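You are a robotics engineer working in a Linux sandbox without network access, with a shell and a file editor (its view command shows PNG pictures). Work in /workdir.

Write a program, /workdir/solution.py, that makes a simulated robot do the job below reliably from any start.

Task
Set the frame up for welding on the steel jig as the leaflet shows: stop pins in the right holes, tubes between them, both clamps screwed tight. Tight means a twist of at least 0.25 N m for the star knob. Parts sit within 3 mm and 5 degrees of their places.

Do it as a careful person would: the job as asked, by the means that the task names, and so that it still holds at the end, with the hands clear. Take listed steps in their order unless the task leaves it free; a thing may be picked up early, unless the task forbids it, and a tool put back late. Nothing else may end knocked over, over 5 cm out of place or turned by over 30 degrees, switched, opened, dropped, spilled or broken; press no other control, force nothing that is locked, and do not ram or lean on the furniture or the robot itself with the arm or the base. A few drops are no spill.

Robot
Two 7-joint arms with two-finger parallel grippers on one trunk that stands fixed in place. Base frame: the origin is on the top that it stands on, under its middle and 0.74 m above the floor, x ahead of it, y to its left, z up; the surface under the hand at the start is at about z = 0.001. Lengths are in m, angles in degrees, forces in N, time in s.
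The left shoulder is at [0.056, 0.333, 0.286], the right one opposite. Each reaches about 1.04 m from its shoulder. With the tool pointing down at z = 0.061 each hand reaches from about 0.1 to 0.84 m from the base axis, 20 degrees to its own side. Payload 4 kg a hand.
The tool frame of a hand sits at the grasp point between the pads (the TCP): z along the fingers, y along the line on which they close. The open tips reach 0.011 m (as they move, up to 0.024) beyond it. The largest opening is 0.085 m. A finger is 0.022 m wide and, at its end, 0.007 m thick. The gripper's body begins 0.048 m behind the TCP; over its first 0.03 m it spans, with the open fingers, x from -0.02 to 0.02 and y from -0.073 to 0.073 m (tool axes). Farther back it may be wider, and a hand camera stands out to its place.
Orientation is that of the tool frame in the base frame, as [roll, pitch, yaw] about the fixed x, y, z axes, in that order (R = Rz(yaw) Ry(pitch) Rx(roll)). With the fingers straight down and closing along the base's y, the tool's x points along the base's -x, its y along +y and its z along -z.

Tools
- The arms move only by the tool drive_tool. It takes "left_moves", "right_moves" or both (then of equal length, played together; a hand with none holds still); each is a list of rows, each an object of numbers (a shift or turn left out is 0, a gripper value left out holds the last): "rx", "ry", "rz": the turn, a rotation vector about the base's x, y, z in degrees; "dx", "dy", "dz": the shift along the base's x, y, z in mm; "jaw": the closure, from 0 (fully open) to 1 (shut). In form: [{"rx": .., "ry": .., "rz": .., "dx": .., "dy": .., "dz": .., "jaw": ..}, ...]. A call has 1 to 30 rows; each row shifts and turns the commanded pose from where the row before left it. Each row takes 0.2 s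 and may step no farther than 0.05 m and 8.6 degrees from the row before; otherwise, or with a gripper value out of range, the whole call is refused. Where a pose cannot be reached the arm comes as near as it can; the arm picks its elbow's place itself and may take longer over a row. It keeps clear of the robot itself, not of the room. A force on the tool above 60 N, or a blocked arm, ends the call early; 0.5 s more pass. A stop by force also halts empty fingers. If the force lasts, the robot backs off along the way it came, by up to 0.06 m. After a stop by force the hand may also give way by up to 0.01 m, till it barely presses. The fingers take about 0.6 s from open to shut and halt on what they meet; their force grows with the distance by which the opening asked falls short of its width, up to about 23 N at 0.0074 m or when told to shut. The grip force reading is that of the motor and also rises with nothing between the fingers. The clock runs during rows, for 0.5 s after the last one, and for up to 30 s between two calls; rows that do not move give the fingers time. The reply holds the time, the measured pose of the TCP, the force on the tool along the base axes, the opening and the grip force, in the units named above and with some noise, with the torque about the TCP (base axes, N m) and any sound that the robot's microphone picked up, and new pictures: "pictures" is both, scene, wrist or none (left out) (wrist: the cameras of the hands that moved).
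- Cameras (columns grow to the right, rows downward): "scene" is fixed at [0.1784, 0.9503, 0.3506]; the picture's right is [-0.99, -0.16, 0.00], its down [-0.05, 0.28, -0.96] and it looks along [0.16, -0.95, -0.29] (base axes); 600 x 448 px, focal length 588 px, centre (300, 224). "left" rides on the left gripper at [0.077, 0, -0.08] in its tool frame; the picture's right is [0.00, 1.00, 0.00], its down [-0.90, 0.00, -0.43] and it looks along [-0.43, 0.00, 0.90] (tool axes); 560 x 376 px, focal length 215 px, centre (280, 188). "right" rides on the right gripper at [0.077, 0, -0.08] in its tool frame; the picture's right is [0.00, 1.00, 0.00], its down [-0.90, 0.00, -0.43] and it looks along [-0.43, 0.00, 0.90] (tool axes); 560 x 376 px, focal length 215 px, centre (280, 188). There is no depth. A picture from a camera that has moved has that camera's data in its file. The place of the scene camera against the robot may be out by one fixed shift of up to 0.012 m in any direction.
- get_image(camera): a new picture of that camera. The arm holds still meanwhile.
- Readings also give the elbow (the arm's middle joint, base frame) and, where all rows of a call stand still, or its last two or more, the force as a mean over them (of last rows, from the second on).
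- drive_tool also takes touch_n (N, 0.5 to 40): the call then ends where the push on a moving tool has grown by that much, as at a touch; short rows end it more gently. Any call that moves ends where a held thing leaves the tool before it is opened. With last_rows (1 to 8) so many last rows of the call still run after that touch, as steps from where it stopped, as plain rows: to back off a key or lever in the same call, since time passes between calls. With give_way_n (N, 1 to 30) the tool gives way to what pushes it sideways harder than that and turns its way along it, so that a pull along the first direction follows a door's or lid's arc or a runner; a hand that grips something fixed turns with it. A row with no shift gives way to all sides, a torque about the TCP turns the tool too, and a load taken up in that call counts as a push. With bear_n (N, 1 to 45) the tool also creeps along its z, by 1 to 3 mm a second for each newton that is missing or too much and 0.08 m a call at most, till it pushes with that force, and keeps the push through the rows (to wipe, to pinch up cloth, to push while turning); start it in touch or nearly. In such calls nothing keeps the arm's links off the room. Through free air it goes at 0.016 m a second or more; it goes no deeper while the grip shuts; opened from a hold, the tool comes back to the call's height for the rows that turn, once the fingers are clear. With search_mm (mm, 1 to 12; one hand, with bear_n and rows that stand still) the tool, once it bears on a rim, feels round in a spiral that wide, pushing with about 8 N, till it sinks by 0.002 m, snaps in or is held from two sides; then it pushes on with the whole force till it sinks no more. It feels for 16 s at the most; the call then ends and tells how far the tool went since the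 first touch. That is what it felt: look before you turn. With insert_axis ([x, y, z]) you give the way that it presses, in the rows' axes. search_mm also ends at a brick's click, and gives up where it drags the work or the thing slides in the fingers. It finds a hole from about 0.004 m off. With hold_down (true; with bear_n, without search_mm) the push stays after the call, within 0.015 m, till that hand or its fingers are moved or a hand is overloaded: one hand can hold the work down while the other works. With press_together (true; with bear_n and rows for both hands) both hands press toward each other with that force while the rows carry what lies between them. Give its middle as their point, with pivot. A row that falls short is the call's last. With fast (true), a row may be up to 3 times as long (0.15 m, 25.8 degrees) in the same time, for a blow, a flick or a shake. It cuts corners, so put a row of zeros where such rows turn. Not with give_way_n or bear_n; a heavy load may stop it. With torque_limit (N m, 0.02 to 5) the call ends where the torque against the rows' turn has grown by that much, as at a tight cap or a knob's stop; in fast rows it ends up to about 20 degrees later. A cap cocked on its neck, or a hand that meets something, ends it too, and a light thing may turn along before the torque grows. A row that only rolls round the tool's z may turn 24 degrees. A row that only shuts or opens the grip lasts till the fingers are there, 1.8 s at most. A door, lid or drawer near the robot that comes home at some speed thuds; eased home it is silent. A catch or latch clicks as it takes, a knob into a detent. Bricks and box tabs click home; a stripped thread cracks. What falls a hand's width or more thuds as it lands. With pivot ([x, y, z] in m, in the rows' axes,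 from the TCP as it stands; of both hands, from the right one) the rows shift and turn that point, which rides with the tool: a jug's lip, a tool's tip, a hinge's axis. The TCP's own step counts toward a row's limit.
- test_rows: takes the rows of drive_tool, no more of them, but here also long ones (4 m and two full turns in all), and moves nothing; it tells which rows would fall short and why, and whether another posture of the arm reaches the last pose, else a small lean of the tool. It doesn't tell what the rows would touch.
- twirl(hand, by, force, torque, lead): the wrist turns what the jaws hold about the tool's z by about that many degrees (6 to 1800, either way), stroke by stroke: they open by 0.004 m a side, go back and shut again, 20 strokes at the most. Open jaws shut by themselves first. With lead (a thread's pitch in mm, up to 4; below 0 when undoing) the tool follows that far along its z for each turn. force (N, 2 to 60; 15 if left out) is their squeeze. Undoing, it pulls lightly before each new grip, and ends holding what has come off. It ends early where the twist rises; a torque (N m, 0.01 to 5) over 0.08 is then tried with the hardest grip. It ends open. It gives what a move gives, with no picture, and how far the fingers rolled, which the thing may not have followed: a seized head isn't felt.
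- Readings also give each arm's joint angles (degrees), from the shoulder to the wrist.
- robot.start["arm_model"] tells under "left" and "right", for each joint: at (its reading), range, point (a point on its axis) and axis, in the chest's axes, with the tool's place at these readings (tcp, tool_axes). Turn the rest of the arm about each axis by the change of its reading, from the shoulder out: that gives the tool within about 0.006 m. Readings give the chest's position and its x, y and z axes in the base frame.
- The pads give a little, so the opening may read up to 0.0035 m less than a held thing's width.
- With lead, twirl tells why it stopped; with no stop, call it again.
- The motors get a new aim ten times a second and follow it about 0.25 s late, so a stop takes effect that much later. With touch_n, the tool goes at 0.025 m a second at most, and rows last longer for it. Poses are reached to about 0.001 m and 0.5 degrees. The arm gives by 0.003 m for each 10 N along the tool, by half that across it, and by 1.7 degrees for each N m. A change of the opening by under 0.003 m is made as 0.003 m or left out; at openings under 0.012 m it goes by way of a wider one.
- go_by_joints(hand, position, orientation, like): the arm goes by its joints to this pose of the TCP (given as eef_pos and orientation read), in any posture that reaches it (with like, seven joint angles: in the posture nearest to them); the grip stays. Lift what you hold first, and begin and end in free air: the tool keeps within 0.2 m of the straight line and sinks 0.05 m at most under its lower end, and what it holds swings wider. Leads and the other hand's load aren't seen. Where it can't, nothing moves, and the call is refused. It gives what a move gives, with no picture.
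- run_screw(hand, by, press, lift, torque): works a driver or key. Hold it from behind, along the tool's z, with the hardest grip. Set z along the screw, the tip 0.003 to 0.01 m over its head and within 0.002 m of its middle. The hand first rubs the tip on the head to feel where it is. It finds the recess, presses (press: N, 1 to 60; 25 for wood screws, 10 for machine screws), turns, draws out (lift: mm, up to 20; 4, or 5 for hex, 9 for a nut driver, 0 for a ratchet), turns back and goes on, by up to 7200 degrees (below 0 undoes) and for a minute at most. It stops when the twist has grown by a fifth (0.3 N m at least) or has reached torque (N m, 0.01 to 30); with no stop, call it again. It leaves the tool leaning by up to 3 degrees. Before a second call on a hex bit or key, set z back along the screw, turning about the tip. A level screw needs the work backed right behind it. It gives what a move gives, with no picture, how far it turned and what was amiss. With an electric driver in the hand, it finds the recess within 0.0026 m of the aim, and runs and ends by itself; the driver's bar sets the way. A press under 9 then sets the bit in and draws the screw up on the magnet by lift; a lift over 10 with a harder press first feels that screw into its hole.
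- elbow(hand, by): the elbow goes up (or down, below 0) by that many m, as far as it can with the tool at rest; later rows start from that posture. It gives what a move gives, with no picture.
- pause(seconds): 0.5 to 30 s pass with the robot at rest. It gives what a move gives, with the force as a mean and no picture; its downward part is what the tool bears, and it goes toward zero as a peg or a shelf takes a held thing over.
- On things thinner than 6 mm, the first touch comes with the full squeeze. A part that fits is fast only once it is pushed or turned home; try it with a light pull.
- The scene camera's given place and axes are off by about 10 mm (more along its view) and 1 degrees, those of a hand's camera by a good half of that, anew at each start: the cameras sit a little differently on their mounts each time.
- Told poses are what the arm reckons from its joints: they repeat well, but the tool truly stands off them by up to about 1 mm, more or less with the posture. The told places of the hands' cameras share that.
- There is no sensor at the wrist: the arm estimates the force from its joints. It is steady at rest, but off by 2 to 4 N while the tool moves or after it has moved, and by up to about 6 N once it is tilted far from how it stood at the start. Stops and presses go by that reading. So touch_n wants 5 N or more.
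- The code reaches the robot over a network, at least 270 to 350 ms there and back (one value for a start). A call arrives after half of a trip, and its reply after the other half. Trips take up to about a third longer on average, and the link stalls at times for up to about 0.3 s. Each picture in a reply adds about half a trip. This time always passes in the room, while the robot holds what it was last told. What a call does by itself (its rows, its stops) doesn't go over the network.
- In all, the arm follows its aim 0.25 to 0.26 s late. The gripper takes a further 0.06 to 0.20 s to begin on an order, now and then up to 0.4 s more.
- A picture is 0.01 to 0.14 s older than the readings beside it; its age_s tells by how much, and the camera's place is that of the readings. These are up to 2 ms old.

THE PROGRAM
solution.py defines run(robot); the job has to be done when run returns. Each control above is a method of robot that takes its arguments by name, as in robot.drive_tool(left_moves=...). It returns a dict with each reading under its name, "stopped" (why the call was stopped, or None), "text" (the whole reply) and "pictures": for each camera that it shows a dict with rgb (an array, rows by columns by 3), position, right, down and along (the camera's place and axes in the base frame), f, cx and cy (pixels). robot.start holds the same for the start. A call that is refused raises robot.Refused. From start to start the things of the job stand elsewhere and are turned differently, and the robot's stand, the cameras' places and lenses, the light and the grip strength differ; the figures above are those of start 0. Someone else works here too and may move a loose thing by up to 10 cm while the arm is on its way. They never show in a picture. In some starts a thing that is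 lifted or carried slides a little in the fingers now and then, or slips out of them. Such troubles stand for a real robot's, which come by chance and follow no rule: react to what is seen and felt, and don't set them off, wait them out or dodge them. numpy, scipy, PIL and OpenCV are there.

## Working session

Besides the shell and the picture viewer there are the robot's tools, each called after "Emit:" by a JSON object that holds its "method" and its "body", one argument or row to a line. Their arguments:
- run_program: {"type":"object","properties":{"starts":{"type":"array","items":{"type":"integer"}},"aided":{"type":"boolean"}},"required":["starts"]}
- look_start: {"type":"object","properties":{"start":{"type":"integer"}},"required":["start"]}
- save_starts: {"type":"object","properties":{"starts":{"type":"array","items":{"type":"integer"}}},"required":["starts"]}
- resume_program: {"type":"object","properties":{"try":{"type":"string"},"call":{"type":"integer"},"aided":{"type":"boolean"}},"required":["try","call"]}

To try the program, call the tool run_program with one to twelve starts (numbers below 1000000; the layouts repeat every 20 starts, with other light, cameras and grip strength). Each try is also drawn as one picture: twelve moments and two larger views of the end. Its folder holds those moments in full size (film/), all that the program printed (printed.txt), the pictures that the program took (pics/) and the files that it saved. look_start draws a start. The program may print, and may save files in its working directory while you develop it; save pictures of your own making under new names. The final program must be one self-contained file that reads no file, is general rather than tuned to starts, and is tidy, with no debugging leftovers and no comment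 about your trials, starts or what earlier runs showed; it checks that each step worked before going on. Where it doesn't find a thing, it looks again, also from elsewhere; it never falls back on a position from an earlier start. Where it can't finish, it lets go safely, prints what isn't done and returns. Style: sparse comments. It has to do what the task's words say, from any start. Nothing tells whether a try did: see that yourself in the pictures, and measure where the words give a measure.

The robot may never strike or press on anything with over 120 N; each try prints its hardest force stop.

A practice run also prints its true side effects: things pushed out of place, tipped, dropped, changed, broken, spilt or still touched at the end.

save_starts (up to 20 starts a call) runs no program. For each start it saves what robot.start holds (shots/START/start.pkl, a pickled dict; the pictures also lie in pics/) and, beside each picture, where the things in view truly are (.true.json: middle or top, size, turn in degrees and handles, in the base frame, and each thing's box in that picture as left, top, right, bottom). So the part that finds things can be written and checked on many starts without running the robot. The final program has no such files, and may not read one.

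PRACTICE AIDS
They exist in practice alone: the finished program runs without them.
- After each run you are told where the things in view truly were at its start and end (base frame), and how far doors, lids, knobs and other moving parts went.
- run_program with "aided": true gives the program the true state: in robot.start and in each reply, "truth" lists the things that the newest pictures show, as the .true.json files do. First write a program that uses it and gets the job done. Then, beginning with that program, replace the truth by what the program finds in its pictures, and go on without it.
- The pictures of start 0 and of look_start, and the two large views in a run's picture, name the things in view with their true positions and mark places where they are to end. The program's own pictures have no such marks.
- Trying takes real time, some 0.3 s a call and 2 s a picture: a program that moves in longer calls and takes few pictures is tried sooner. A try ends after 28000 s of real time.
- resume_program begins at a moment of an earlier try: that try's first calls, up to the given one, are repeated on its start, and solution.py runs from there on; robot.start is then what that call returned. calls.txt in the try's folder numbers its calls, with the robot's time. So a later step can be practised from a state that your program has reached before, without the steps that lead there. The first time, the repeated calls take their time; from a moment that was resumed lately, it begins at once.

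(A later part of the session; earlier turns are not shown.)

```bash
cd /workdir && cat src/0*.py src/10_geometry.py src/15_parts.py
```

```text
"""Sets the tube frame up on the welding jig: stop pins, tubes, clamp bars, star knobs."""
from functools import cached_property, lru_cache
from itertools import product

import cv2
import numpy as np
from scipy import ndimage
from scipy.optimize import least_squares
from scipy.spatial.transform import Rotation

UP = np.array([0.0, 0.0, 1.0])
PLATE_Z, STUD_Z, RACK_Z = 0.035, 0.087, 0.026
HOLES = np.array([(0.05 * i, 0.05 * j, 0.0) for i in range(-2, 3) for j in range(-3, 4)
                  if (i, abs(j)) != (0, 1)])


def turn(axis, degrees):
    return Rotation.from_rotvec(np.radians(degrees) * np.asarray(axis, float)).as_matrix()


def pose(p=(0, 0, 0), yaw=0.0, R=None):
    T = np.eye(4)
    T[:3, :3] = turn(UP, yaw) if R is None else R
    T[:3, 3] = p
    return T


def inv(T):
    return pose(-T[:3, :3].T @ T[:3, 3], R=T[:3, :3].T)


def apply(T, points):
    return np.asarray(points, float) @ T[:3, :3].T + T[:3, 3]


def shifted(T, by):
    return pose(T[:3, 3] + by, R=T[:3, :3])


def twist(x):
    """A pose from a shift in m and a rotation vector in radians."""
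    return pose(x[:3], R=Rotation.from_rotvec(x[3:6]).as_matrix())


def rotvec(R):
    return Rotation.from_matrix(R).as_rotvec(degrees=True)


def apart(A, B):
    """Distance in m and angle in degrees between two poses."""
    return np.linalg.norm(A[:3, 3] - B[:3, 3]), np.linalg.norm(rotvec(A[:3, :3] @ B[:3, :3].T))


def unit(v):
    return v / np.maximum(np.linalg.norm(v, axis=-1, keepdims=True), 1e-9)


def wrap(degrees):
    return (degrees + 180) % 360 - 180


def heading(v):
    return np.degrees(np.arctan2(v[1], v[0]))


def tool_axes(yaw, lean=0.0):
    """Fingers down, the camera looking toward yaw; a positive lean lowers the camera."""
    return turn(UP, yaw) @ turn((0, 1, 0), 180 - lean)


def away(tool):
    """The steepest way up that lies in the plane between the fingers."""
    return unit(UP - tool[2, 1] * tool[:3, 1])


def ring(radius, n):
    a = np.arange(n) * 2 * np.pi / n
    return radius * np.c_[np.cos(a), np.sin(a)]


def ramp(x, low, high):
    return np.clip((x - low) / (high - low), 0, 1)


class Box:
    """An obstacle: a box round a pose, rounded by a radius."""

    def __init__(self, T, half, radius=0.0):
        self.T, self.half, self.radius = T, np.array(half, float), radius

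    @classmethod
    def rod(cls, a, b, radius):
        z = unit(b - a)
        x = unit(np.cross(z, (0.6, 0.8, 0.01)))
        return cls(pose((a + b) / 2, R=np.c_[x, np.cross(z, x), z]),
                   (0, 0, np.linalg.norm(b - a) / 2), radius)

    def moved(self, T):
        return Box(T @ self.T, self.half, self.radius)

    def local(self, points):
        return (points - self.T[:3, 3]) @ self.T[:3, :3]

    def distance(self, points):
        d = np.abs(self.local(points)) - self.half
        return np.linalg.norm(np.maximum(d, 0), axis=-1) + np.minimum(d.max(-1), 0) - self.radius

    def hides(self, points, eye):
        start = self.local(eye)
        way = self.local(points) - start + 1e-9
        half = (self.half + 0.85 * self.radius) * np.sign(way)
        enter, leave = ((-half - start) / way).max(-1), ((half - start) / way).min(-1)
        return (enter < leave) & (leave > 0) & (enter < 0.985)


def clearance(balls, T, obstacles):
    """The least distance from balls (x, y, z, radius) carried by the poses T to the obstacles."""
    T = np.reshape(T, (-1, 4, 4))
    points = balls[:, :3] @ T[:, :3, :3].transpose(0, 2, 1) + T[:, None, :3, 3]
    middle = points.mean((0, 1))
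    reach = (np.linalg.norm(points - middle, axis=-1) + balls[:, 3]).max()
    least = 0.1
    for box in obstacles:
        if box.distance(middle) - reach < least:
            least = min(least, (box.distance(points) - balls[:, 3]).min())
    return least


def tip_reach(gap):
    """How far the finger tips stand beyond the TCP at an opening."""
    return np.interp(gap, [0, 0.025, 0.042, 0.06, 0.085], [0.024, 0.0235, 0.0222, 0.019, 0.011])


def hand_balls(gap):
    tip, y = tip_reach(gap), gap / 2
    finger = [(x, y + 0.0035, tip - back, 0.0035) for x in (-0.0075, 0, 0.0075)
              for back in (0.0035, 0.013, 0.023, 0.033)]
    finger += [(0, y + 0.011, tip - 0.048, 0.014), (0, y + 0.018, tip - 0.064, 0.017),
               (0, 0.035 + gap / 4, -0.068, 0.02)]
    body = [(0, 0, -0.1, 0.042), (0, 0, -0.15, 0.047), (0, 0, -0.21, 0.048), (0, 0, -0.26, 0.05),
            (0, 0, -0.31, 0.06), (0.079, 0, -0.086, 0.026), (0.055, 0, -0.165, 0.04)]
    return np.array(finger + [(x, -y, z, r) for x, y, z, r in finger] + body)


def finger_boxes(gap):
    """What of the gripper stands in its own camera's picture."""
    tip, y = tip_reach(gap), gap / 2
    boxes = [Box(pose((0, 0, -0.075)), (0.022, 0.04, 0.022))]
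    for side in (1, -1):
        knuckle, root = np.array([0, side * (y + 0.011), tip - 0.04]), np.array([0, side * 0.016, -0.07])
        z = unit(knuckle - root)
        link = pose((knuckle + root) / 2, R=np.c_[(1, 0, 0), np.cross(z, (1, 0, 0)), z])
        boxes += [Box(pose((0, side * (y + 0.0045), tip - 0.019)), (0.012, 0.0045, 0.02)),
                  Box(pose((0, side * (y + 0.012), tip - 0.033)), (0.009, 0.008, 0.016)),
                  Box(pose((0, side * (y + 0.026), tip - 0.062)), (0.015, 0.02, 0.022)),
                  Box(link, (0.02, 0.006, np.linalg.norm(knuckle - root) / 2))]
    return boxes


def prism_edges(outline, low, high, bevel=(0, 0), caps=(1, -1)):
    """Points on a prism's edges: place, direction, the two faces' normals, edge number, curved side."""
    curved = len(outline) > 4
    along = np.c_[unit(np.roll(outline, -1, 0) - outline), np.zeros(len(outline))]
    out = np.cross(along, UP)
    rows = []
    for i, (a, b) in enumerate(zip(outline, np.roll(outline, -1, 0))):
        n = 1 if curved else int(np.clip(np.linalg.norm(b - a) / 0.003, 3, 16))
        for cap in caps:
            number = i * 4 // len(outline) + 5 * (cap + 1)
            inset, z = (bevel[1], high) if cap > 0 else (bevel[0], low)
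            rows += [(*(a + s * (b - a) - inset * out[i, :2]), z, *along[i], *out[i], *(cap * UP), number, 0)
                     for s in 0.06 + 0.88 * (np.arange(n) + 0.5) / n]
        n = min(int((high - low) / 0.004), 8 if curved else 3)
        rows += [(*a, low + (high - low) * s, *UP, *out[i - 1], *out[i], 20 + i * 4 // len(outline), curved)
                 for s in (np.arange(n) + 0.5) / max(n, 1)]
    return np.array(rows)


class Kind:
    """The shape of one sort of part; its frame lies in the face that it rests on when in place."""

    def __init__(self, name, count, colour, width, hold, prisms, marks, symmetries, stances):
        self.name, self.count, self.colour, self.width = name, count, colour, width
        self.hold, self.symmetries = hold, symmetries
        self.solids, edges, skin, balls = [], [], [], []
        for outline, low, high, *bevel in prisms:
            middle, half = (outline.max(0) + outline.min(0)) / 2, np.ptp(outline, axis=0) / 2
            round_off = 0.005 * (len(outline) > 4)
            self.solids.append(Box(pose((*middle, (low + high) / 2)),
                                   np.r_[half, (high - low) / 2] - round_off, round_off))
            edges.append(prism_edges(outline, low, high, *bevel))
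            rim = edges[-1][edges[-1][:, 11] > 0.5][::2]
            for cap, z in ((1, high), (-1, low)):
                skin += [(*(p[:2] - 0.004 * p[6:8]), z, *(cap * UP)) for p in rim]
            skin += [(*p[:2], (low + high) / 2, *p[6:9]) for p in rim]
            balls += [(*p, z, 0) for p in np.vstack([rim[:, :2], outline[:4]]) for z in (low, high)]
        for k, solid in enumerate(self.solids):
            edges = [rows if j == k else rows[solid.distance(rows[:, :3]) > 1e-5] for j, rows in enumerate(edges)]
        for outline, z, cap in marks:
            rows = prism_edges(outline, z, z, caps=(cap,))
            rows[:, 6:9], rows[:, 12] = rows[:, 9:12], 0
            edges.append(rows)
        self.edges = np.vstack([rows + np.eye(14)[12] * 100 * k for k, rows in enumerate(edges)])
        self.skin, self.balls = np.array(skin), np.array(balls)
        self.middle = UP * (self.balls[:, 2].min() + self.balls[:, 2].max()) / 2
        self.length = np.ptp(self.balls[:, 0])
        self.stances = [pose(-UP * (self.balls[:, :3] @ R[2]).min(), R=R) for R in stances]

    def alike(self, A, B):
        """The pose that looks like A and is turned least from B."""
        return max((A @ S for S in self.symmetries), key=lambda T: np.trace(T[:3, :3].T @ B[:3, :3]))

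    def level(self, mm):
        """The spread of a search among level poses."""
        return mm, mm, 0, 0, 0, min(mm * 0.1 / self.length, 12)

    def grasps(self):
        """Poses of the tool in the part's frame, with how much worse than the best each one is."""
        height, depth = self.hold
        offsets = [0] + [s * k for s in (0.02, 0.04, 0.06) for k in (1, -1) if s < self.length / 2 - 0.018]
        flips = (0,) if any(np.allclose(S, HALF) for S in self.symmetries) else (0, 180)
        for flip, lean, offset, short in product(flips, range(-90, 91, 15), offsets, (0, 0.005, 0.01, 0.015)):
            if depth - short > -0.0065:
                R = tool_axes(flip, lean)
                tcp = np.array([offset, 0, height]) + R[:, 2] * (depth - short - tip_reach(self.width))
                yield abs(lean) / 10 + abs(offset) * 80 + short * 250, pose(tcp, R=R)

    def boxes(self, T):
        return [solid.moved(T) for solid in self.solids]


def mitred(length):
    return np.array([(-length / 2, -0.0125), (length / 2, -0.0125),
                     (length / 2 - 0.025, 0.0125), (0.025 - length / 2, 0.0125)])


def oblong(x, y, middle=(0, 0)):
    return np.array([(-x, -y), (x, -y), (x, y), (-x, y)]) / 2 + middle


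def turned_over(height, axis):
    return pose((0, 0, height), R=turn(axis, 180))


STAR = ring(1, 36) * np.tile([0.0205, 0.0196, 0.0177, 0.0172, 0.0177, 0.0196], 6)[:, None]
ROLLED = [turn((1, 0, 0), a) for a in (0, 90, 180, 270)]
SAME, HALF = np.eye(4), pose(yaw=180)
PIN = Kind('stop pin', 8, 'brass', 0.025, (0.02, 0.0145), 
           [(ring(0.0125, 24), 0, 0.038, (0, 0.0017)), (ring(0.0075, 24), -0.02, 0, (0.001, 0))],
           [], [pose(yaw=a) for a in range(0, 360, 15)], ROLLED[:3])
LONG = Kind('long tube', 2, 'steel', 0.025, (0.0125, 0.0095), [(mitred(0.272), 0, 0.025)],
            [(oblong(0.0134, 0.009, (0, 0.008)), 0.025, 1)], [SAME], ROLLED)
SHORT = Kind('short tube', 2, 'steel', 0.025, (0.0125, 0.0095), [(mitred(0.172), 0, 0.025)],
             [], [SAME, turned_over(0.025, (0, 1, 0))], ROLLED[:2] + ROLLED[3:])
CROSS = Kind('cross tube', 1, 'steel', 0.025, (0.0125, 0.0095),
             [(oblong(0.122, 0.025), 0, 0.025)] + [(oblong(0.008, 0.012, (x, 0)), 0.023, 0.025) for x in (-0.065, 0.065)],
             [], [SAME, HALF], ROLLED[:3])
BAR = Kind('clamp bar', 2, 'red', 0.028, (0.0075, 0.0045), [(oblong(0.168, 0.028), 0, 0.015)],
           [(ring(0.0055, 12), 0.015, 1), (ring(0.0055, 12), 0, -1)],
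           [SAME, HALF, turned_over(0.015, (0, 1, 0)), turned_over(0.015, (1, 0, 0))], ROLLED[:2])
KNOB = Kind('star knob', 2, 'black', 0.036, (0.0195, 0.0095), [(STAR, 0.012, 0.027), (ring(0.011, 24), 0, 0.012)],
            [(ring(0.005, 12), 0.027, 1), (ring(0.005, 12), 0, -1)],
            [pose(yaw=a) for a in range(0, 360, 60)], ROLLED[:3])
KINDS = [PIN, LONG, SHORT, CROSS, BAR, KNOB]cat: 'src/0*.py': No such file or directory
```

```bash
cd /workdir && cat src/20_vision.py src/25_fit.py
```

```text
def sample(image, uv):
    """Bilinear samples of an image at any array of pixel places."""
    flat = np.reshape(uv, (-1, 2)).astype(np.float32)
    n = len(flat)
    flat = np.pad(flat, ((0, 1024 - n % 1024), (0, 0))).reshape(-1, 1024, 2)
    out = cv2.remap(image, flat, None, cv2.INTER_LINEAR, borderMode=cv2.BORDER_REPLICATE)
    return out.reshape(-1, *image.shape[2:])[:n].reshape(*np.shape(uv)[:-1], *image.shape[2:])


def edge_maps(rgb):
    """How clear an edge runs through each pixel, for eight directions of its normal."""
    smooth = cv2.GaussianBlur(np.log(rgb + 0.3), (0, 0), 0.8)
    du, dv = (cv2.Sobel(smooth, -1, *order, scale=0.125) for order in ((1, 0), (0, 1)))
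    uu, uv, vv = (du * du).mean(2), (du * dv).mean(2), (dv * dv).mean(2)
    strength, angle = np.sqrt(uu + vv), np.arctan2(2 * uv, uu - vv)
    strength = ramp(strength / (strength + 0.03), 0.2, 0.85)
    return np.array([strength * ramp(np.cos(angle - k * np.pi / 4), 0.4, 0.9) for k in range(8)], np.float32)


def direction_bin(along):
    return np.round(np.arctan2(along[..., 0], -along[..., 1]) * 8 / np.pi).astype(int) % 8


class Camera:
    """A hand camera, placed by the tool's pose and its own seat on the hand."""

    def __init__(self, arm, tool, gap, screens):
        self.arm, self.tool = arm, tool
        self.screens = screens + [box.moved(tool) for box in finger_boxes(gap)]
        self.seat(arm.eye)

    def seat(self, eye):
        T = self.tool @ eye
        self.p, self.R = T[:3, 3], T[:3, :3]

    def project(self, points):
        q = (points - self.p) @ self.R
        return q[..., :2] / np.maximum(q[..., 2:], 1e-3) * self.arm.focal + self.arm.centre

    def onto(self, uv, z):
        x = (uv - self.arm.centre) / self.arm.focal
        d = np.concatenate([x, np.ones_like(x[..., :1])], -1) @ self.R.T
        return self.p + d * (z - self.p[2]) / np.minimum(d[..., 2:], -1e-3)

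    def inside(self, uv, margin=3):
        return ((uv >= margin) & (uv <= self.arm.size - 1 - margin)).all(-1)

    def shows(self, points, boxes=()):
        clear = self.inside(self.project(points))
        for box in [*self.screens, *boxes]:
            clear[clear] = ~box.hides(points[clear], self.p)
        return clear


class View(Camera):
    def __init__(self, arm, picture, screens):
        super().__init__(arm, arm.at, arm.gap, screens)
        self.raw = np.asarray(picture['rgb'], np.float32)

    @cached_property
    def rgb(self):
        return self.raw / self.arm.white.astype(np.float32)

    @cached_property
    def tints(self):
        """How much each pixel looks like each material."""
        r, g, b = cv2.GaussianBlur(self.rgb, (0, 0), 0.8).transpose(2, 0, 1) + 0.03
        light, red, blue = (r + g + b) / 3, np.log(r / g), np.log(b / g)
        green = ramp(red, -0.05, -0.1) * ramp(blue, -0.03, -0.08)
        grey = (1 - green) * ramp(red, 0.2, 0.12) * ramp(blue, -0.32, -0.22)
        return dict(green=green, red=ramp(red, 0.4, 0.6), black=grey * ramp(light, 0.8, 0.6),
                    brass=ramp(blue, -0.48, -0.66) * ramp(red, 0.5, 0.38),
                    steel=grey * (0.5 * ramp(light, 0.3, 0.6) + 0.5 * ramp(light, 1.05, 1.3)))

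    @cached_property
    def edges(self):
        """Edge maps, from sharp to widely smeared."""
        maps = edge_maps(self.rgb)
        return [maps] + [np.array([cv2.GaussianBlur(cv2.dilate(m, np.ones((n, n))), (0, 0), n / 2) for m in maps])
                         for n in (3, 7)]


def find_jig(view):
    """The pose of the hole pattern in one picture and the number of holes that agree with it."""
    cell, n = 0.0025, 400
    origin = view.p[:2] - cell * n / 2
    grid = np.stack(np.meshgrid(*[np.arange(n) * cell] * 2, indexing='ij'), -1) + origin
    uv = view.project(np.dstack([grid, np.full((n, n), PLATE_Z)]))
    grey = sample(view.raw.mean(2), uv) + 5
    rim = np.zeros((15, 15), np.uint8)
    rim[tuple((7.5 + ring(5.6, 24)).astype(int).T)] = 1
    dark = 1 - cv2.blur(grey, (3, 3)) / cv2.erode(cv2.blur(grey, (2, 2)), rim)
    dark = cv2.dilate(np.clip(dark / 0.4, 0, 1) * view.inside(uv), np.ones((2, 2)))
    best = -1, None
    for yaw in np.arange(-30, 31, 1.5):
        steps = np.round(apply(pose(yaw=yaw), HOLES)[:, :2] / cell).astype(int)
        score = sum(dark[80 + i:n - 80 + i, 80 + j:n - 80 + j] for i, j in steps)
        i, j = np.unravel_index(cv2.GaussianBlur(score, (0, 0), 1).argmax(), score.shape)
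        if score[i, j] > best[0]:
            best = score[i, j], pose((*grid[i + 80, j + 80], PLATE_Z), yaw)
    return best[1], best[0]


def find_holes(view, jig, slack=0.0):
    """The holes that show whole: their places on the jig and their centres in the picture."""
    grey = view.raw.mean(2)
    centres = apply(jig, HOLES)
    if slack:
        steps = np.arange(-slack, slack + 1e-6, 0.001)
        shifts = np.stack(np.meshgrid(steps, steps, [0]), -1).reshape(-1, 1, 3)
        seen = centres[view.inside(view.project(centres), 15)]
        darkness = sample(cv2.GaussianBlur(grey, (0, 0), 2), view.project(seen + shifts)).sum(1)
        centres = centres + shifts[darkness.argmin()]
    spokes = np.c_[ring(1, 24), np.zeros(24)]
    radii = np.arange(0.002, 0.0145, 0.0002)
    places, pixels = [], []
    for place, centre in zip(HOLES, centres):
        for _ in range(3):
            uv = view.project(centre + spokes[:, None] * radii[:, None])
            profile = sample(grey, uv)
            plate = np.median(profile[:, -8:], axis=1)
            level = np.median(plate)
            if (not view.inside(uv).all() or plate.std() > 0.15 * level or level < 25
                    or np.percentile(profile[:, :10], 30) > 0.6 * level):
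                break
            slope = ndimage.gaussian_filter1d(profile, 2, axis=1, order=1)
            last = len(radii) - 1 - (profile < 0.8 * plate[:, None])[:, ::-1].argmax(1)
            near = np.abs(np.arange(len(radii)) - last[:, None] + 1) <= 7
            rim = spokes[:, :2] * radii[np.where(near, slope, 0).argmax(1), None]
            weight = np.ones(24)
            for _ in range(4):
                A = np.c_[2 * rim, np.ones(24)] * weight[:, None]
                x = np.linalg.lstsq(A, (rim ** 2).sum(1) * weight, rcond=None)[0]
                radius = np.sqrt(max(x[2] + x[:2] @ x[:2], 0))
                error = np.linalg.norm(rim - x[:2], axis=1) - radius
                weight = 1 / np.hypot(1, error / 0.0003)
            centre = centre + np.r_[x[:2], 0]
        else:
            if 0.0062 < radius < 0.009 and np.percentile(np.abs(error), 80) < 0.0006:
                places.append(place)
                pixels.append(view.project(centre))
    return np.reshape(places, (-1, 3)), np.reshape(pixels, (-1, 2))


def calibrate(views, eye, jig):
    """The camera's seat on the hand and the jig's pose, from several views of the holes."""
    def unpack(x):
        return eye @ twist(x[:6]), jig @ pose((x[6], x[7], 0), np.degrees(x[8]))

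    def misfit(x):
        seat, plate = unpack(x)
        errors = [x[:6] * np.repeat((20, 10), 3)]
        for view, (places, pixels) in zip(views, holes):
            view.seat(seat)
            errors.append((view.onto(pixels, PLATE_Z) - apply(plate, places))[:, :2].ravel() * 1000)
        return np.concatenate(errors)

    for slack in (0.02, 0.0):
        holes = [find_holes(view, jig, slack) for view in views]
        fit = least_squares(misfit, np.zeros(9), loss='soft_l1', f_scale=0.4, x_scale=0.01)
        eye, jig = unpack(fit.x)
        misfit(np.zeros(9))
    good = sum(len(places) >= 6 for places, _ in holes) >= 3 and np.median(np.abs(fit.fun)) < 0.4
    return eye, jig, good


def register(view, jig):
    """The jig's pose as this one view has it."""
    places, pixels = find_holes(view, jig)
    seen = view.onto(pixels, PLATE_Z)
    trust = np.minimum(0.15 / np.linalg.norm(seen - view.p, axis=1), 1)[:, None] ** 2

    def moved(x):
        return jig @ pose((x[0], x[1], 0), x[2] * 300)

    def misfit(x):
        return np.r_[x * 400, ((seen - apply(moved(x), places))[:, :2] * trust).ravel() * 1000]

    return moved(least_squares(misfit, np.zeros(3), loss='soft_l1', f_scale=0.3, x_scale=0.001).x)


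def plate_colour(views, jig):
    spots = apply(jig, HOLES[(HOLES[:, 0] < 0.09) & (HOLES[:, 1] < 0.14)] + (0.025, 0.025, 0))
    return np.median(np.vstack([sample(v.raw, v.project(spots[v.shows(spots)])) for v in views]), 0)


def facing(edges, toward):
    """Which edges show from a direction given in the part's frame."""
    a, b = (edges[:, 6:9] * toward).sum(1), (edges[:, 9:12] * toward).sum(1)
    return np.where(edges[:, 13] > 0, (a > 0) != (b > 0), np.maximum(a, b) > 0.1)


class Fit:
    """A part's outline laid over one or more views."""
    chance = np.random.default_rng(0)

    def __init__(self, kind, T, views, boxes=()):
        self.kind, self.T, self.views, self.boxes = kind, T, views, boxes

    def visible(self, view):
        E, skin = self.kind.edges, self.kind.skin
        eye = apply(inv(self.T), view.p)
        keep = facing(E, unit(eye - E[:, :3]))
        for k, solid in enumerate(self.kind.solids):
            keep &= (E[:, 12] // 100 == k) | ~solid.hides(E[:, :3], eye)
        E, skin = E[keep], skin[(skin[:, 3:] * unit(eye - skin[:, :3])).sum(1) > 0.3]
        return [rows[view.shows(apply(self.T, rows[:, :3]), self.boxes)] for rows in (E, skin)]

    def variants(self, frame, x):
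        moves = np.tile(np.eye(4), (len(x), 1, 1))
        moves[:, :3, :3], moves[:, :3, 3] = Rotation.from_rotvec(x[:, 3:]).as_matrix(), x[:, :3]
        return frame @ moves @ inv(frame) @ self.T

    @staticmethod
    def pixels(view, poses, points):
        return view.project(points @ poses[..., :3, :3].swapaxes(-1, -2) + poses[..., None, :3, 3])

    def search(self, frame, spread):
        """Tries many nearby poses, ever closer round the best ones."""
        mean, shape = np.zeros(6), np.diag(spread)
        parts = [(view, *self.visible(view)) for view in self.views]
        for blur in (2, 2, 2, 1, 1, 1, 0):
            x = mean + self.chance.standard_normal((400, 6)) @ shape
            poses, score = self.variants(frame, x), -0.002 * ((x / spread) ** 2).sum(1)
            for view, E, skin in parts:
                if len(E) and len(skin):
                    uv = self.pixels(view, poses, E[:, :3])
                    bins = direction_bin(self.pixels(view, poses, E[:, :3] + 0.001 * E[:, 3:6]) - uv)
                    u, v = np.clip(np.round(uv).astype(int), 0, view.arm.size - 1).T
                    score += view.edges[blur][bins, v.T, u.T].mean(1)
                    score += 0.4 * sample(view.tints[self.kind.colour], self.pixels(view, poses, skin[:, :3])).mean(1)
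            best = x[np.argsort(-score)[:30]]
            mean = best[:15].mean(0)
            shape = np.linalg.cholesky(1.5 * np.cov(best.T) + np.diag(spread / 50) ** 2).T
        self.T = self.variants(frame, best[:5].mean(0)[None])[0]
        return self

    def offsets(self, view, E, reach):
        """For each edge point: its normal in the picture, the way to the nearest edge, that edge's strength."""
        uv = self.pixels(view, self.T, E[:, :3])
        along = unit(self.pixels(view, self.T, E[:, :3] + 0.001 * E[:, 3:6]) - uv)
        normal = along[:, ::-1] * (1, -1)
        steps = np.arange(-reach - 3, reach + 3.01, 0.25)
        lines = uv[:, None] + normal[:, None] * steps[:, None]
        profile = sum(sample(view.rgb, lines + k * along[:, None]) for k in (-1, 0, 1)) / 3
        slope = np.linalg.norm(ndimage.gaussian_filter1d(profile, 2.5, axis=1, order=1), axis=2) * 4
        peaks = (slope >= np.roll(slope, 1, 1)) & (slope >= np.roll(slope, -1, 1)) & (np.abs(steps) <= reach)
        slope /= profile.mean((1, 2))[:, None] + 0.3
        at = (peaks * slope / (slope + 0.1) / (1 + (steps / reach) ** 2)).argmax(1)
        return normal, steps[at], (slope * peaks)[np.arange(len(E)), at]

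    def settle(self, frame, spread):
        """Draws the outline onto the nearest edges and rates the result."""
        total = np.zeros(6)
        for reach in (2.5, 2, 1.5, 1.5):
            poses = self.variants(frame, np.vstack([np.zeros(6), np.eye(6) * 1e-5]))
            A, b, w = [np.diag(0.4 / spread)], [-total * 0.4 / spread], []
            for view in self.views:
                E = self.visible(view)[0]
                if len(E):
                    normal, offset, strength = self.offsets(view, E, reach)
                    uv = self.pixels(view, poses, E[:, :3])
                    A.append(((uv[1:] - uv[0]) * normal).sum(2).T / 1e-5)
                    b.append(offset)
                    w.append(ramp(strength, 0.02, 0.1))
            A, b, w, x = np.vstack(A), np.concatenate(b), np.concatenate([np.ones(6), *w]), np.zeros(6)
            for _ in range(4):
                weight = w / np.hypot(1, (A @ x - b) / (0.3 * reach) * (np.arange(len(b)) >= 6))
                x = np.linalg.lstsq(A * weight[:, None], b * weight, rcond=None)[0]
            self.T, total = self.variants(frame, x[None])[0], total + x
        return self.rate()

    def rate(self):
        """Sets how much of the part shows, how well its edges agree and how well its colour does."""
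        E = self.kind.edges
        upper = E[facing(E, self.T[2, :3] + 0.001) & (np.abs(E[:, 3:6] @ self.T[2, :3]) < 0.7), 12]
        numbers, hits, tints = [np.zeros(0)], [np.zeros(0)], [np.zeros(1)]
        for view in self.views:
            E, skin = self.visible(view)
            if len(E):
                _, offset, strength = self.offsets(view, E, 1.5)
                numbers.append(E[:, 12])
                hits.append(ramp(strength, 0.025, 0.05) * ramp(np.abs(offset), 1.5, 0.9))
                tints.append(sample(view.tints[self.kind.colour], self.pixels(view, self.T, skin[:, :3])))
        numbers, hits = np.concatenate(numbers), np.concatenate(hits)
        sides = [hits[numbers == n] for n in np.unique(upper) if (upper == n).sum() > 3]
        means = [side.mean() for side in sides if len(side) > 1] or [0]
        self.shown = np.mean([len(side) > 1 for side in sides])
        self.agreement = (hits.sum() / max(len(hits), 8) + min(means)) / 2
        self.tint = np.concatenate(tints).mean()
        self.good = self.agreement > 0.6 and self.tint > 0.45 and self.shown > 0.5
        return self

    def refine(self, spread, frame=None):
        """Spread: how far the pose may be out, in mm and degrees, along the frame's axes."""
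        if frame is None:
            frame = pose(apply(self.T, self.kind.middle), heading(self.T[:, 0]))
        spread = np.r_[np.array(spread[:3]) / 1000, np.radians(spread[3:])] + 1e-6
        return self.search(frame, spread).settle(frame, spread)


def candidates(view, kind, stance, floor, middle, radius, most):
    """Likely poses of a part that stands in a given way on a level floor, from one view."""
    cell = 0.003 if kind in (LONG, SHORT, CROSS, BAR) else 0.002
    E = kind.edges[facing(kind.edges, stance[2, :3] + 0.001)]
    E = E[(np.abs(E[:, 3:6] @ stance[2, :3]) < 0.7) & (E[:, 12] < 100)]
    rim, along = apply(stance, E[:, :3]), E[:, 3:6] @ stance[:3, :3].T
    skin = apply(stance, kind.skin[kind.skin[:, 3:] @ stance[2, :3] > 0.7, :3])[:24]
    reach = np.linalg.norm(rim[:, :2], axis=1).max()
    pad, n = int(reach / cell) + 2, 2 * int(radius / cell)
    steps = (np.arange(n + 2 * pad) - n / 2 - pad) * cell
    grid = np.dstack([*np.meshgrid(steps + middle[0], steps + middle[1]), np.full((len(steps),) * 2, floor + rim[:, 2].mean())])
    uv, hidden = view.project(grid), ~view.shows(grid)
    tint = sample(view.tints[kind.colour], uv) * ~hidden
    if tint.sum() < 30:
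        return []
    edges = np.array([cv2.dilate(m, np.ones((2, 2))) for m in edge_maps(sample(view.rgb, uv))])
    edges[:, hidden], tint[hidden] = 0.3, 0.3
    span = 360 / sum(abs((stance @ S @ inv(stance))[2, 2] - 1) < 1e-6 for S in kind.symmetries)
    best, best_yaw = np.zeros((n, n)), np.zeros((n, n))

    def window(image, point):
        u, v = np.round(point[:2] / cell).astype(int) + pad
        return image[v:v + n, u:u + n]

    for yaw in np.arange(0, span, np.degrees(1.6 * cell / reach)):
        R = turn(UP, yaw).T
        score = (sum(window(edges[k], p) for p, k in zip(rim @ R, direction_bin(along @ R))) / len(rim)
                 * sum(window(tint, p) for p in skin @ R) / len(skin))
        best_yaw[score > best], best = yaw, np.maximum(best, score)
    peaks = np.argwhere((best == ndimage.maximum_filter(best, int(0.024 / cell))) & (best > 0.2))
    peaks = sorted(map(tuple, peaks), key=lambda at: -best[at])[:most]
    return [pose((*grid[v + pad, u + pad, :2], floor), best_yaw[v, u]) @ stance for v, u in peaks]
```

```bash
cd /workdir && cat src/30_arm.py src/40_bench.py
```

```text
class Trouble(Exception):
    """A step did not go as planned."""


class Gone(Trouble):
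    def __init__(self, part, near):
        super().__init__(f'the {part.kind.name} is not where it was expected')
        self.part, self.near = part, near


class Arm:
    UPPER, FORE, HAND = 0.4208, 0.3143, 0.3097
    FULL = 0.085

    def __init__(self, link, name):
        self.link, self.name = link, name
        self.side = 1 if name == 'left' else -1
        model, picture = link.reply['arm_model'][name], link.reply['pictures'][name]
        self.foot = np.r_[np.add(link.reply['chest position'], model['point'][0])[:2], 0]
        self.shoulder = self.foot + UP * link.reply['chest position'][2]
        self.aim = self.at
        self.held = self.grasp = self.jig = None
        axes = Rotation.from_matrix(np.c_[picture['right'], picture['down'], picture['along']])
        self.eye = inv(self.at) @ pose(picture['position'], R=axes.as_matrix())
        self.focal, self.centre = picture['f'], np.array([picture['cx'], picture['cy']]) - 0.5
        self.size = np.array(np.shape(picture['rgb'])[1::-1])
        self.white = np.full(3, 100.0)

    def read(self, what):
        return self.link.reply[f'{self.name}_{what}']

    @property
    def at(self):
        R = Rotation.from_euler('xyz', self.read('orientation'), degrees=True).as_matrix()
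        return pose(self.read('eef_pos'), R=R)

    @property
    def gap(self):
        return self.read('finger_gap')

    def links(self):
        T = self.at
        joints = [self.shoulder, np.array(self.read('elbow')), apply(T, (0, 0, -self.HAND)), apply(T, (0, 0, -0.05))]
        return [Box.rod(a, b, r) for a, b, r in zip(joints, joints[1:], (0.06, 0.06, 0.09))]

    def posture(self, T):
        """The right-handed joint angles for a pose with the elbow straight up, and the arm's stretch."""
        z = T[:3, 2]
        span = T[:3, 3] - self.HAND * z - self.shoulder
        stretch = np.linalg.norm(span)
        out = unit(span * (1, 1, 0))
        across = np.cross(UP, out)
        at_shoulder = (self.UPPER ** 2 + stretch ** 2 - self.FORE ** 2) / (2 * self.UPPER * stretch)
        at_elbow = (stretch ** 2 - self.UPPER ** 2 - self.FORE ** 2) / (2 * self.UPPER * self.FORE)
        lift = np.arccos(span[2] / stretch) - np.arccos(np.clip(at_shoulder, -1, 1))
        flex = np.arccos(np.clip(at_elbow, -1, 1))
        fore = np.sin(lift + flex) * out + np.cos(lift + flex) * UP
        hinge = np.cross(fore, z)
        hinge = unit(hinge * np.sign(hinge @ across + 0.15) + 0.05 * across)
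        swing = np.arctan2(np.cross(across, hinge) @ fore, across @ hinge)
        bend = np.arctan2(np.cross(fore, z) @ hinge, fore @ z)
        roll = np.arctan2(hinge @ T[:3, 0], -hinge @ T[:3, 1])
        return np.degrees([np.arctan2(out[1], out[0]), lift, 0, flex, -swing, bend, roll]), stretch

    def strain(self, T):
        """How awkward a pose is; infinite when it is out of reach."""
        (azimuth, lift, _, _, swing, bend, roll), stretch = self.posture(T)
        if not 0.25 < stretch < 0.728 or lift < 0 or max(abs(bend), abs(swing)) > 112 or max(abs(roll), abs(azimuth)) > 165:
            return np.inf
        return (max(0.28 - stretch, 0) * 20 + max(stretch - 0.62, 0) * 15 + max(12 - lift, 0) / 8
                + max(abs(roll) - 115, 0) / 20 + max(abs(swing) - 45, 0) / 40)

    def roll(self):
        """The present wrist roll, on the side of its stop where the last joint really is."""
        joint = -self.side * self.read('joint angles')[6]
        return joint + wrap(self.posture(self.aim)[0][6] - joint)

    def swivel(self):
        return abs(self.read('joint angles')[2])

    def route(self, A, B, height, roll, pace=1.0):
        """Poses from A up to a height, across and down to B that keep the wrist off its stop."""
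        def split(T):
            tilt = turn(unit(np.cross(-UP, T[:3, 2])), np.degrees(np.arccos(np.clip(-T[2, 2], -1, 1))))
            yaw = heading(-(tilt.T @ T[:3, 0]))
            return yaw, rotvec(tool_axes(yaw).T @ T[:3, :3])

        (yaw_a, tilt_a), (yaw_b, tilt_b) = split(A), split(B)
        a, b = (T[:2, 3] - self.foot[:2] for T in (A, B))
        swing, lengths = heading(b) - heading(a), np.linalg.norm([a, b], axis=1)
        best = np.inf, None
        for spin in wrap(yaw_b - yaw_a) + np.array([0, 360, -360]):
            across = []
            for s in np.linspace(0, 1, 3 + int(max(np.linalg.norm(b - a) / 0.045, abs(spin) / 16, abs(swing) / 12))):
                xy, turned = a + s * (b - a), s ** pace if pace >= 1 else 1 - (1 - s) ** (1 / pace)
                radius = max(np.linalg.norm(xy), min(np.interp(s, (0, 1), lengths), 0.36))
                angle = heading(xy) if abs(swing) < 120 else heading(a) + s * swing
                tilt = Rotation.from_rotvec(tilt_a + turned * (tilt_b - tilt_a), degrees=True).as_matrix()
                z = max(height, np.interp(s, (0, 1), (A[2, 3], B[2, 3])))
                across.append(pose(self.foot + turn(UP, angle) @ (radius, 0, z), R=tool_axes(yaw_a + turned * spin) @ tilt))
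            end = abs(np.unwrap([roll] + [self.posture(T)[0][6] for T in across], period=360)[-1])
            if end < best[0]:
                best = end, across + [B]
            if end < 180:
                break
        return best[1]

    def rows(self, path, step, angle):
        """Rows of at most step m and angle degrees that follow the path."""
        poses, rows = [self.aim, *path], []
        for A, B in zip(poses, poses[1:]):
            shift, spin = B[:3, 3] - A[:3, 3], rotvec(B[:3, :3] @ A[:3, :3].T)
            n = int(np.ceil(max(np.linalg.norm(shift) / step, np.linalg.norm(spin) / angle) - 1e-4))
            rows += [np.r_[shift * 1000, spin] / max(n, 1)] * n
        return rows or [np.zeros(6)]

    def spelled(self, rows, gap=None):
        moves = [dict(zip(('dx', 'dy', 'dz', 'rx', 'ry', 'rz'), map(float, row))) for row in rows]
        if gap is not None:
            moves[0]['jaw'] = float(np.clip(1 - gap / self.FULL, 0, 1))
        return {f'{self.name}_moves': moves}

    def reaches(self, path):
        keep = np.unique(np.linspace(0, len(path) - 1, 30).round().astype(int))
        try:
            return 'short' not in self.link.robot.test_rows(**self.spelled(self.rows([path[i] for i in keep], 9, 180)))['text']
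        except self.link.robot.Refused:
            return False

    def move(self, path, step=0.048, gap=None, **options):
        """Follows a path; tells whether it ended early, at a touch."""
        rows = self.rows(np.reshape(path, (-1, 4, 4)), step, 8.4)
        for first in range(0, len(rows), 30):
            batch, start = rows[first:first + 30], self.aim
            stopped = self.link.call('drive_tool', **self.spelled(batch, gap), **options)['stopped'] or ''
            for row in batch:
                self.aim = pose(self.aim[:3, 3] + row[:3] / 1000,
                                R=Rotation.from_rotvec(row[3:], degrees=True).as_matrix() @ self.aim[:3, :3])
            touched = 'as much as was asked' in stopped
            if touched:
                way = unit(self.aim[:3, 3] - start[:3, 3])
                self.aim = shifted(start, way * (way @ (self.at[:3, 3] - start[:3, 3])))
            off, askew = apart(self.aim, self.at)
            if off > 0.003 or askew > 1.5 or (stopped and not touched):
                self.aim = self.at
            if self.held and self.gap < self.held.kind.width - 0.014:
                raise Trouble(f'the {self.held.kind.name} slipped out')
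            if touched:
                return True
            if stopped or off > 0.012 or askew > 6:
                raise Trouble(f'the {self.name} arm did not get there: {stopped}')
        return False

    def shift(self, by, **options):
        return self.move(shifted(self.aim, by), **options)

    def grip(self, gap):
        self.move(self.aim, gap=gap)

    def home_in(self, T, heights):
        """Comes down over a pose in steps, each of which makes up for the miss of the one before."""
        slack, twisted = np.zeros(3), np.eye(3)
        for k, height in enumerate(heights):
            wanted = shifted(T, UP * height)
            self.move(pose(wanted[:3, 3] + slack, R=twisted @ T[:3, :3]), step=0.02)
            miss, askew = wanted[:3, 3] - self.at[:3, 3], T[:3, :3] @ self.at[:3, :3].T
            if np.linalg.norm(miss[:2]) < 0.00035 and np.linalg.norm(rotvec(askew)) < 0.3:
                break
            slack, twisted = slack + miss * (1, 1, 0), askew @ twisted

    def straighten(self, T=None):
        """Goes by the joints to a pose, or stays, with the elbow straight up."""
        T = self.aim if T is None else T
        like = self.posture(T)[0] * np.resize([-self.side, 1], 7)
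        try:
            self.link.call('go_by_joints', hand=self.name, position=T[:3, 3].tolist(), like=like.tolist(),
                           orientation=Rotation.from_matrix(T[:3, :3]).as_euler('xyz', degrees=True).tolist())
        except self.link.robot.Refused:
            return False
        self.aim = T if apart(T, self.at)[0] < 0.003 else self.at
        return apart(T, self.at)[0] < 0.01


class Link:
    """The robot, its newest readings and its two arms."""

    def __init__(self, robot):
        self.robot, self.reply = robot, robot.start
        self.arms = [Arm(self, 'right'), Arm(self, 'left')]

    def call(self, tool, **arguments):
        self.reply = getattr(self.robot, tool)(**arguments)
        return self.reply

    def other(self, arm):
        return self.arms[arm is self.arms[0]]

    def trunk(self):
        return [Box.rod(np.zeros(3), UP * 0.05, 0.044), Box(pose((-0.015, 0, 0.09)), (0.094, 0.03, 0.022)),
                Box.rod(UP * 0.1, np.array([-0.17, 0, 0.8]), 0.025),
                *(Box.rod(arm.foot, arm.shoulder, 0.052) for arm in self.arms)]


class Part:
    def __init__(self, kind, T):
        self.kind, self.T = kind, T
        self.barred = []
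        self.strayed = False

    @property
    def middle(self):
        return apply(self.T, self.kind.middle)


class Bench:
    """What is known of the work place, and the moves and looks that keep it known."""
    CELL = 0.005
    STATIONS = [(0, 0.33), (0.05, -0.33), (-0.2, -0.33), (-0.22, -0.05), (-0.2, 0.25), (0.22, 0.4),
                (-0.2, 0.5), (-0.4, -0.33), (0.25, -0.38), (0, 0), (0.03, 0.55), (-0.36, 0.12)]

    def __init__(self, robot):
        self.link = Link(robot)
        self.arms = self.link.arms
        self.jig = self.rack = None
        self.leaflet = -0.32, 0.32
        self.parts = []
        self.cells = np.dstack([*np.mgrid[-0.55:0.42:self.CELL, -0.65:0.8:self.CELL]])
        self.bare = np.zeros(self.cells.shape[:2], bool)

    def stands(self):
        """The leaflet stand behind the jig, and the room kept for the next work place's."""
        if self.jig is None:
            return []
        return [Box(self.jig @ pose((0.165, (a + b) / 2, -PLATE_Z), R=turn((0, 1, 0), 27)) @ pose((0.08, 0, 0.14)),
                    (0.08, (b - a) / 2, 0.165)) for a, b in (self.leaflet, (0.57, 1.05))]

    def fixtures(self):
        boxes = [Box(pose((0, 0, -0.5)), (3, 3, 0.5))]
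        if self.jig is None:
            return boxes + [Box(pose((0.9, 0, 0)), (0.45, 3, 0.28))]
        boxes += [Box(self.jig @ pose((0, 0, -PLATE_Z / 2)), (0.125, 0.175, PLATE_Z / 2))]
        boxes += [Box(self.jig @ pose((0, y, 0)), (0.004, 0.004, STUD_Z - PLATE_Z)) for y in (-0.05, 0.05)]
        return boxes + [self.rack] * (self.rack is not None)

    def things(self, without=None):
        held = [arm.held for arm in self.arms]
        return self.fixtures() + [box for part in self.parts if part is not without and part not in held
                                  for box in part.kind.boxes(part.T)]

    def obstacles(self, without=None):
        wall = [] if self.jig is None else [Box(self.jig @ pose((0.91, 0, 0)), (0.5, 3, 3))]
        return self.things(without) + self.stands() + wall + self.link.trunk()

    def bareness(self, points):
        """The share of these points that lies over bench top known to be free."""
        at = np.round((apply(inv(self.jig), points)[:, :2] - self.cells[0, 0]) / self.CELL).astype(int)
        return self.bare[tuple(np.clip(at, 0, np.array(self.bare.shape) - 1).T)].mean()

    def way(self, arm, A, B, roll, balls, obstacles, margin):
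        """The lowest route from A to B that passes everything, or None."""
        for height in np.arange(min(A[2, 3], B[2, 3]), 0.42, 0.012):
            for pace in (1, 3, 1 / 3):
                path = arm.route(A, B, height, roll, pace)
                across = [T for P, Q in zip(path[:-2], path[1:-1]) for T in (P, (P + Q) / 2, Q)]
                if (clearance(balls, across, obstacles) > margin
                        and all(0.247 < arm.posture(T)[1] < 0.732 for T in path)):
                    return path
        return None

    def travel(self, arm, T, gap=None):
        """Takes a hand, with what it holds, to a pose; tells whether it found a way."""
        other = self.link.other(arm)
        if T is not self.rest(arm):
            self.park(other)
        balls = np.vstack([hand_balls(g) for g in (arm.gap, gap or arm.gap)])
        if arm.held:
            load = arm.held.kind.balls
            balls = np.vstack([balls, np.c_[apply(inv(arm.grasp), load[:, :3]), load[:, 3]]])
        obstacles = self.obstacles() + other.links()
        for again in (False, True):
            path = self.way(arm, arm.aim, T, arm.roll(), balls, obstacles, 0.007 if arm.held else 0.015)
            if path and arm.reaches(path):
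                arm.move(path, 0.03 if arm.held else 0.048, gap)
                if not arm.held and arm.swivel() > 25:
                    arm.straighten()
                return True
            if arm.held or again or arm.swivel() < 8 or not arm.straighten():
                break
        return False

    @lru_cache
    def rest(self, arm):
        return pose(arm.foot + turn(UP, 62 * arm.side) @ (0.41, 0, 0.29), R=tool_axes(62 * arm.side + 180))

    def park(self, arm):
        rest = self.rest(arm)
        if apart(arm.aim, rest)[0] > 0.02 and not (self.travel(arm, rest) or arm.straighten(rest)):
            raise Trouble(f'the {arm.name} arm cannot get out of the way')

    def screens(self, arm):
        return self.stands() + self.link.trunk() + self.link.other(arm).links() + arm.links()[:1]

    def look(self, arm):
        arm.move(arm.aim, pictures='wrist')
        return View(arm, self.link.reply['pictures'][arm.name], self.screens(arm))

    def look_at(self, points, height, unlike=(), arms=None):
        """A view of some points from above, not from where the views in unlike were taken."""
        middle, options = points.mean(0), []
        obstacles, balls, screens = self.obstacles(), hand_balls(Arm.FULL), self.stands() + self.link.trunk()
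        for arm in arms or self.arms:
            roll = arm.roll()
            for yaw, (lean, slant) in product(range(0, 360, 30), ((0, 6), (0, 18), (0, 32), (-20, -8), (-20, 4))):
                R = tool_axes(yaw, lean)
                eye = middle + turn(UP, yaw) @ (-height * np.tan(np.radians(slant)), 0, height)
                T = pose(eye - R @ arm.eye[:3, 3], R=R)
                cost = arm.strain(T)
                if cost < np.inf and clearance(balls, T, obstacles) > 0.02:
                    steep = unit(eye - points)[:, 2] * Camera(arm, T, Arm.FULL, screens).shows(points)
                    cost += (8 * (1 - steep.mean()) + abs(arm.posture(T)[0][6] - roll) / 400
                             + apart(T, arm.aim)[0] + sum(3 * ramp(np.linalg.norm(v.p - eye), 0.14, 0.04) for v in unlike))
                    options.append((cost, arm, T))
        for _, arm, T in sorted(options, key=lambda option: option[0])[:6]:
            if self.travel(arm, T, Arm.FULL):
                return self.look(arm)
        return None

    def around(self, middle, radius):
        return middle + np.c_[np.vstack([ring(radius, 12), ring(radius / 2, 6)]), np.zeros(18)]

    def find_the_jig(self):
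        views = [View(arm, self.link.reply['pictures'][arm.name], []) for arm in self.arms]
        guess = max(map(find_jig, views), key=lambda found: found[1])[0]
        for arm in self.arms:
            arm.move(pose((min(arm.aim[0, 3], 0.44), arm.aim[1, 3], 0.33), R=arm.aim[:3, :3]))
        for middle in [guess[:3, 3], *((0.33, y, PLATE_Z) for y in (0, -0.25, 0.25, -0.5, 0.5))]:
            for _ in range(2):
                view = self.look_at(self.around(np.minimum(middle, (0.42, 1, 1)), 0.18), 0.38, views)
                if view is None:
                    break
                views.append(view)
                jig, count = find_jig(view)
                if count > 26:
                    self.jig = jig
                    return view.arm
                if count < 14:
                    break
                middle = jig[:3, 3]
        raise Trouble('the jig was not found')

    def calibrate(self, arm):
        """Finds how the camera sits on the hand, and the jig to a fraction of a millimetre."""
        views, side = [], np.sign(arm.roll()) or 1
        obstacles, balls, holes = self.obstacles(), hand_balls(Arm.FULL), apply(self.jig, HOLES)
        for roll, height in ((115, 0.2), (60, 0.15), (0, 0.24), (-60, 0.15), (-115, 0.2), (-90, 0.27), (30, 0.2)):
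            options = []
            for x, y in product((-0.12, -0.06, 0, 0.05), np.arange(-0.18, 0.19, 0.06)):
                p = apply(self.jig, (x, y, height - PLATE_Z))
                T = pose(p, R=tool_axes(heading(p - arm.foot) + 180 + side * roll))
                if arm.strain(T) < np.inf and clearance(balls, T, obstacles) > 0.02:
                    spread = min([0.14] + [np.linalg.norm(p[:2] - v.tool[:2, 3]) for v in views])
                    count = Camera(arm, T, Arm.FULL, []).shows(holes).sum()
                    options.append((arm.strain(T) - min(count, 24) / 6 - 14 * spread, T))
            if options and self.travel(arm, min(options, key=lambda option: option[0])[1], Arm.FULL):
                views.append(self.look(arm))
            if len(views) >= 5:
                eye, jig, good = calibrate(views, arm.eye, self.jig)
                if good:
                    arm.eye, arm.jig, self.jig = eye, jig, jig
                    arm.white = plate_colour(views, jig)
                    return views
        raise Trouble(f'the {arm.name} camera could not be set by the jig')

    def find_the_leaflet(self, views):
        y = np.arange(-0.45, 0.45, 0.005)
        foot = apply(self.jig, np.c_[np.full_like(y, 0.181), y, np.full_like(y, 0.015 - PLATE_Z)])
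        paper = 0
        for view in views:
            view.screens = view.screens[2:]
            paper = paper + view.shows(foot) * (1 - 2 * sample(view.tints['green'], view.project(foot)))
        middle = y[np.convolve(np.clip(paper, -1, 1), np.ones(85), 'same').argmax()]
        if abs(middle) < 0.2:
            self.leaflet = middle - 0.22, middle + 0.22

    def supports(self, kind, stance, middle, radius):
        """The heights on which a part may stand near a point."""
        near_jig = int(self.fixtures()[1].distance(middle) < radius)
        if kind is PIN and stance is kind.stances[0]:
            return [RACK_Z - 0.02] + [PLATE_Z - 0.02] * near_jig
        return [0] + [PLATE_Z] * near_jig

    def fit(self, kind, T, views, spread, without=None):
        seat = [Box(T @ pose((0, 0, -0.02)), (0.05, 0.05, 0.02))] if kind is PIN and T[2, 2] > 0.95 and T[2, 3] > 0.022 else []
        return Fit(kind, T, views, self.things(without)[1:] + seat).refine(spread)

    def plausible(self, fit, without=None):
        """Whether a fit is good and leaves the part outside everything else."""
        inner = apply(fit.T, fit.kind.middle + 0.6 * (fit.kind.skin[:, :3] - fit.kind.middle))
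        inner = inner[inner[:, 2] > apply(fit.T, fit.kind.middle)[2] - 0.002]
        others = [box for box in self.obstacles(without) if box.half[0] != 0.004]
        return fit.good and clearance(np.c_[inner, np.zeros(len(inner))], SAME, others) > -0.003

    def scan(self, view, kinds, middle, radius):
        """Takes in the parts that stand upright in a view."""
        floor = apply(self.jig, np.dstack([self.cells, np.full(self.bare.shape, -PLATE_Z)]))
        seen = view.shows(floor) & (np.linalg.norm(floor - view.p, axis=2) < 0.55)
        self.bare |= seen & (sample(view.tints['green'], view.project(floor)) > 0.6)
        for kind in kinds:
            stance = kind.stances[0]
            level = RACK_Z - 0.02 if kind is PIN else 0
            for T in candidates(view, kind, stance, level, middle, radius, 2 * kind.count + 2):
                if all(np.linalg.norm(part.T[:3, 3] - T[:3, 3]) > 0.015 for part in self.parts):
                    fit = self.fit(kind, T, [view], kind.level(3))
                    if fit.shown > 0.99 and self.plausible(fit) and self.missing(kind):
                        self.parts.append(Part(kind, fit.T))
        pins = np.array([part.T[:3, 3] for part in self.parts if part.kind is PIN and abs(part.T[2, 3] - RACK_Z) < 0.003])
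        if len(pins) == PIN.count:
            (x, y), size, yaw = cv2.minAreaRect((pins[:, :2] * 1000).astype(np.float32))
            self.rack = Box(pose((x / 1000, y / 1000, RACK_Z / 2), yaw), (*(np.array(size) / 2000 + 0.029), RACK_Z / 2))

    def missing(self, kind):
        return kind.count - sum(part.kind is kind for part in self.parts)

    def survey(self):
        views = []
        for station in self.STATIONS * 2:
            kinds = [kind for kind in KINDS if self.missing(kind)]
            if not kinds:
                return
            middle = apply(self.jig, (*station, -PLATE_Z))
            view = self.look_at(self.around(middle, 0.16), 0.36, views)
            if view:
                views.append(view)
                self.scan(view, kinds, middle, 0.27)
```

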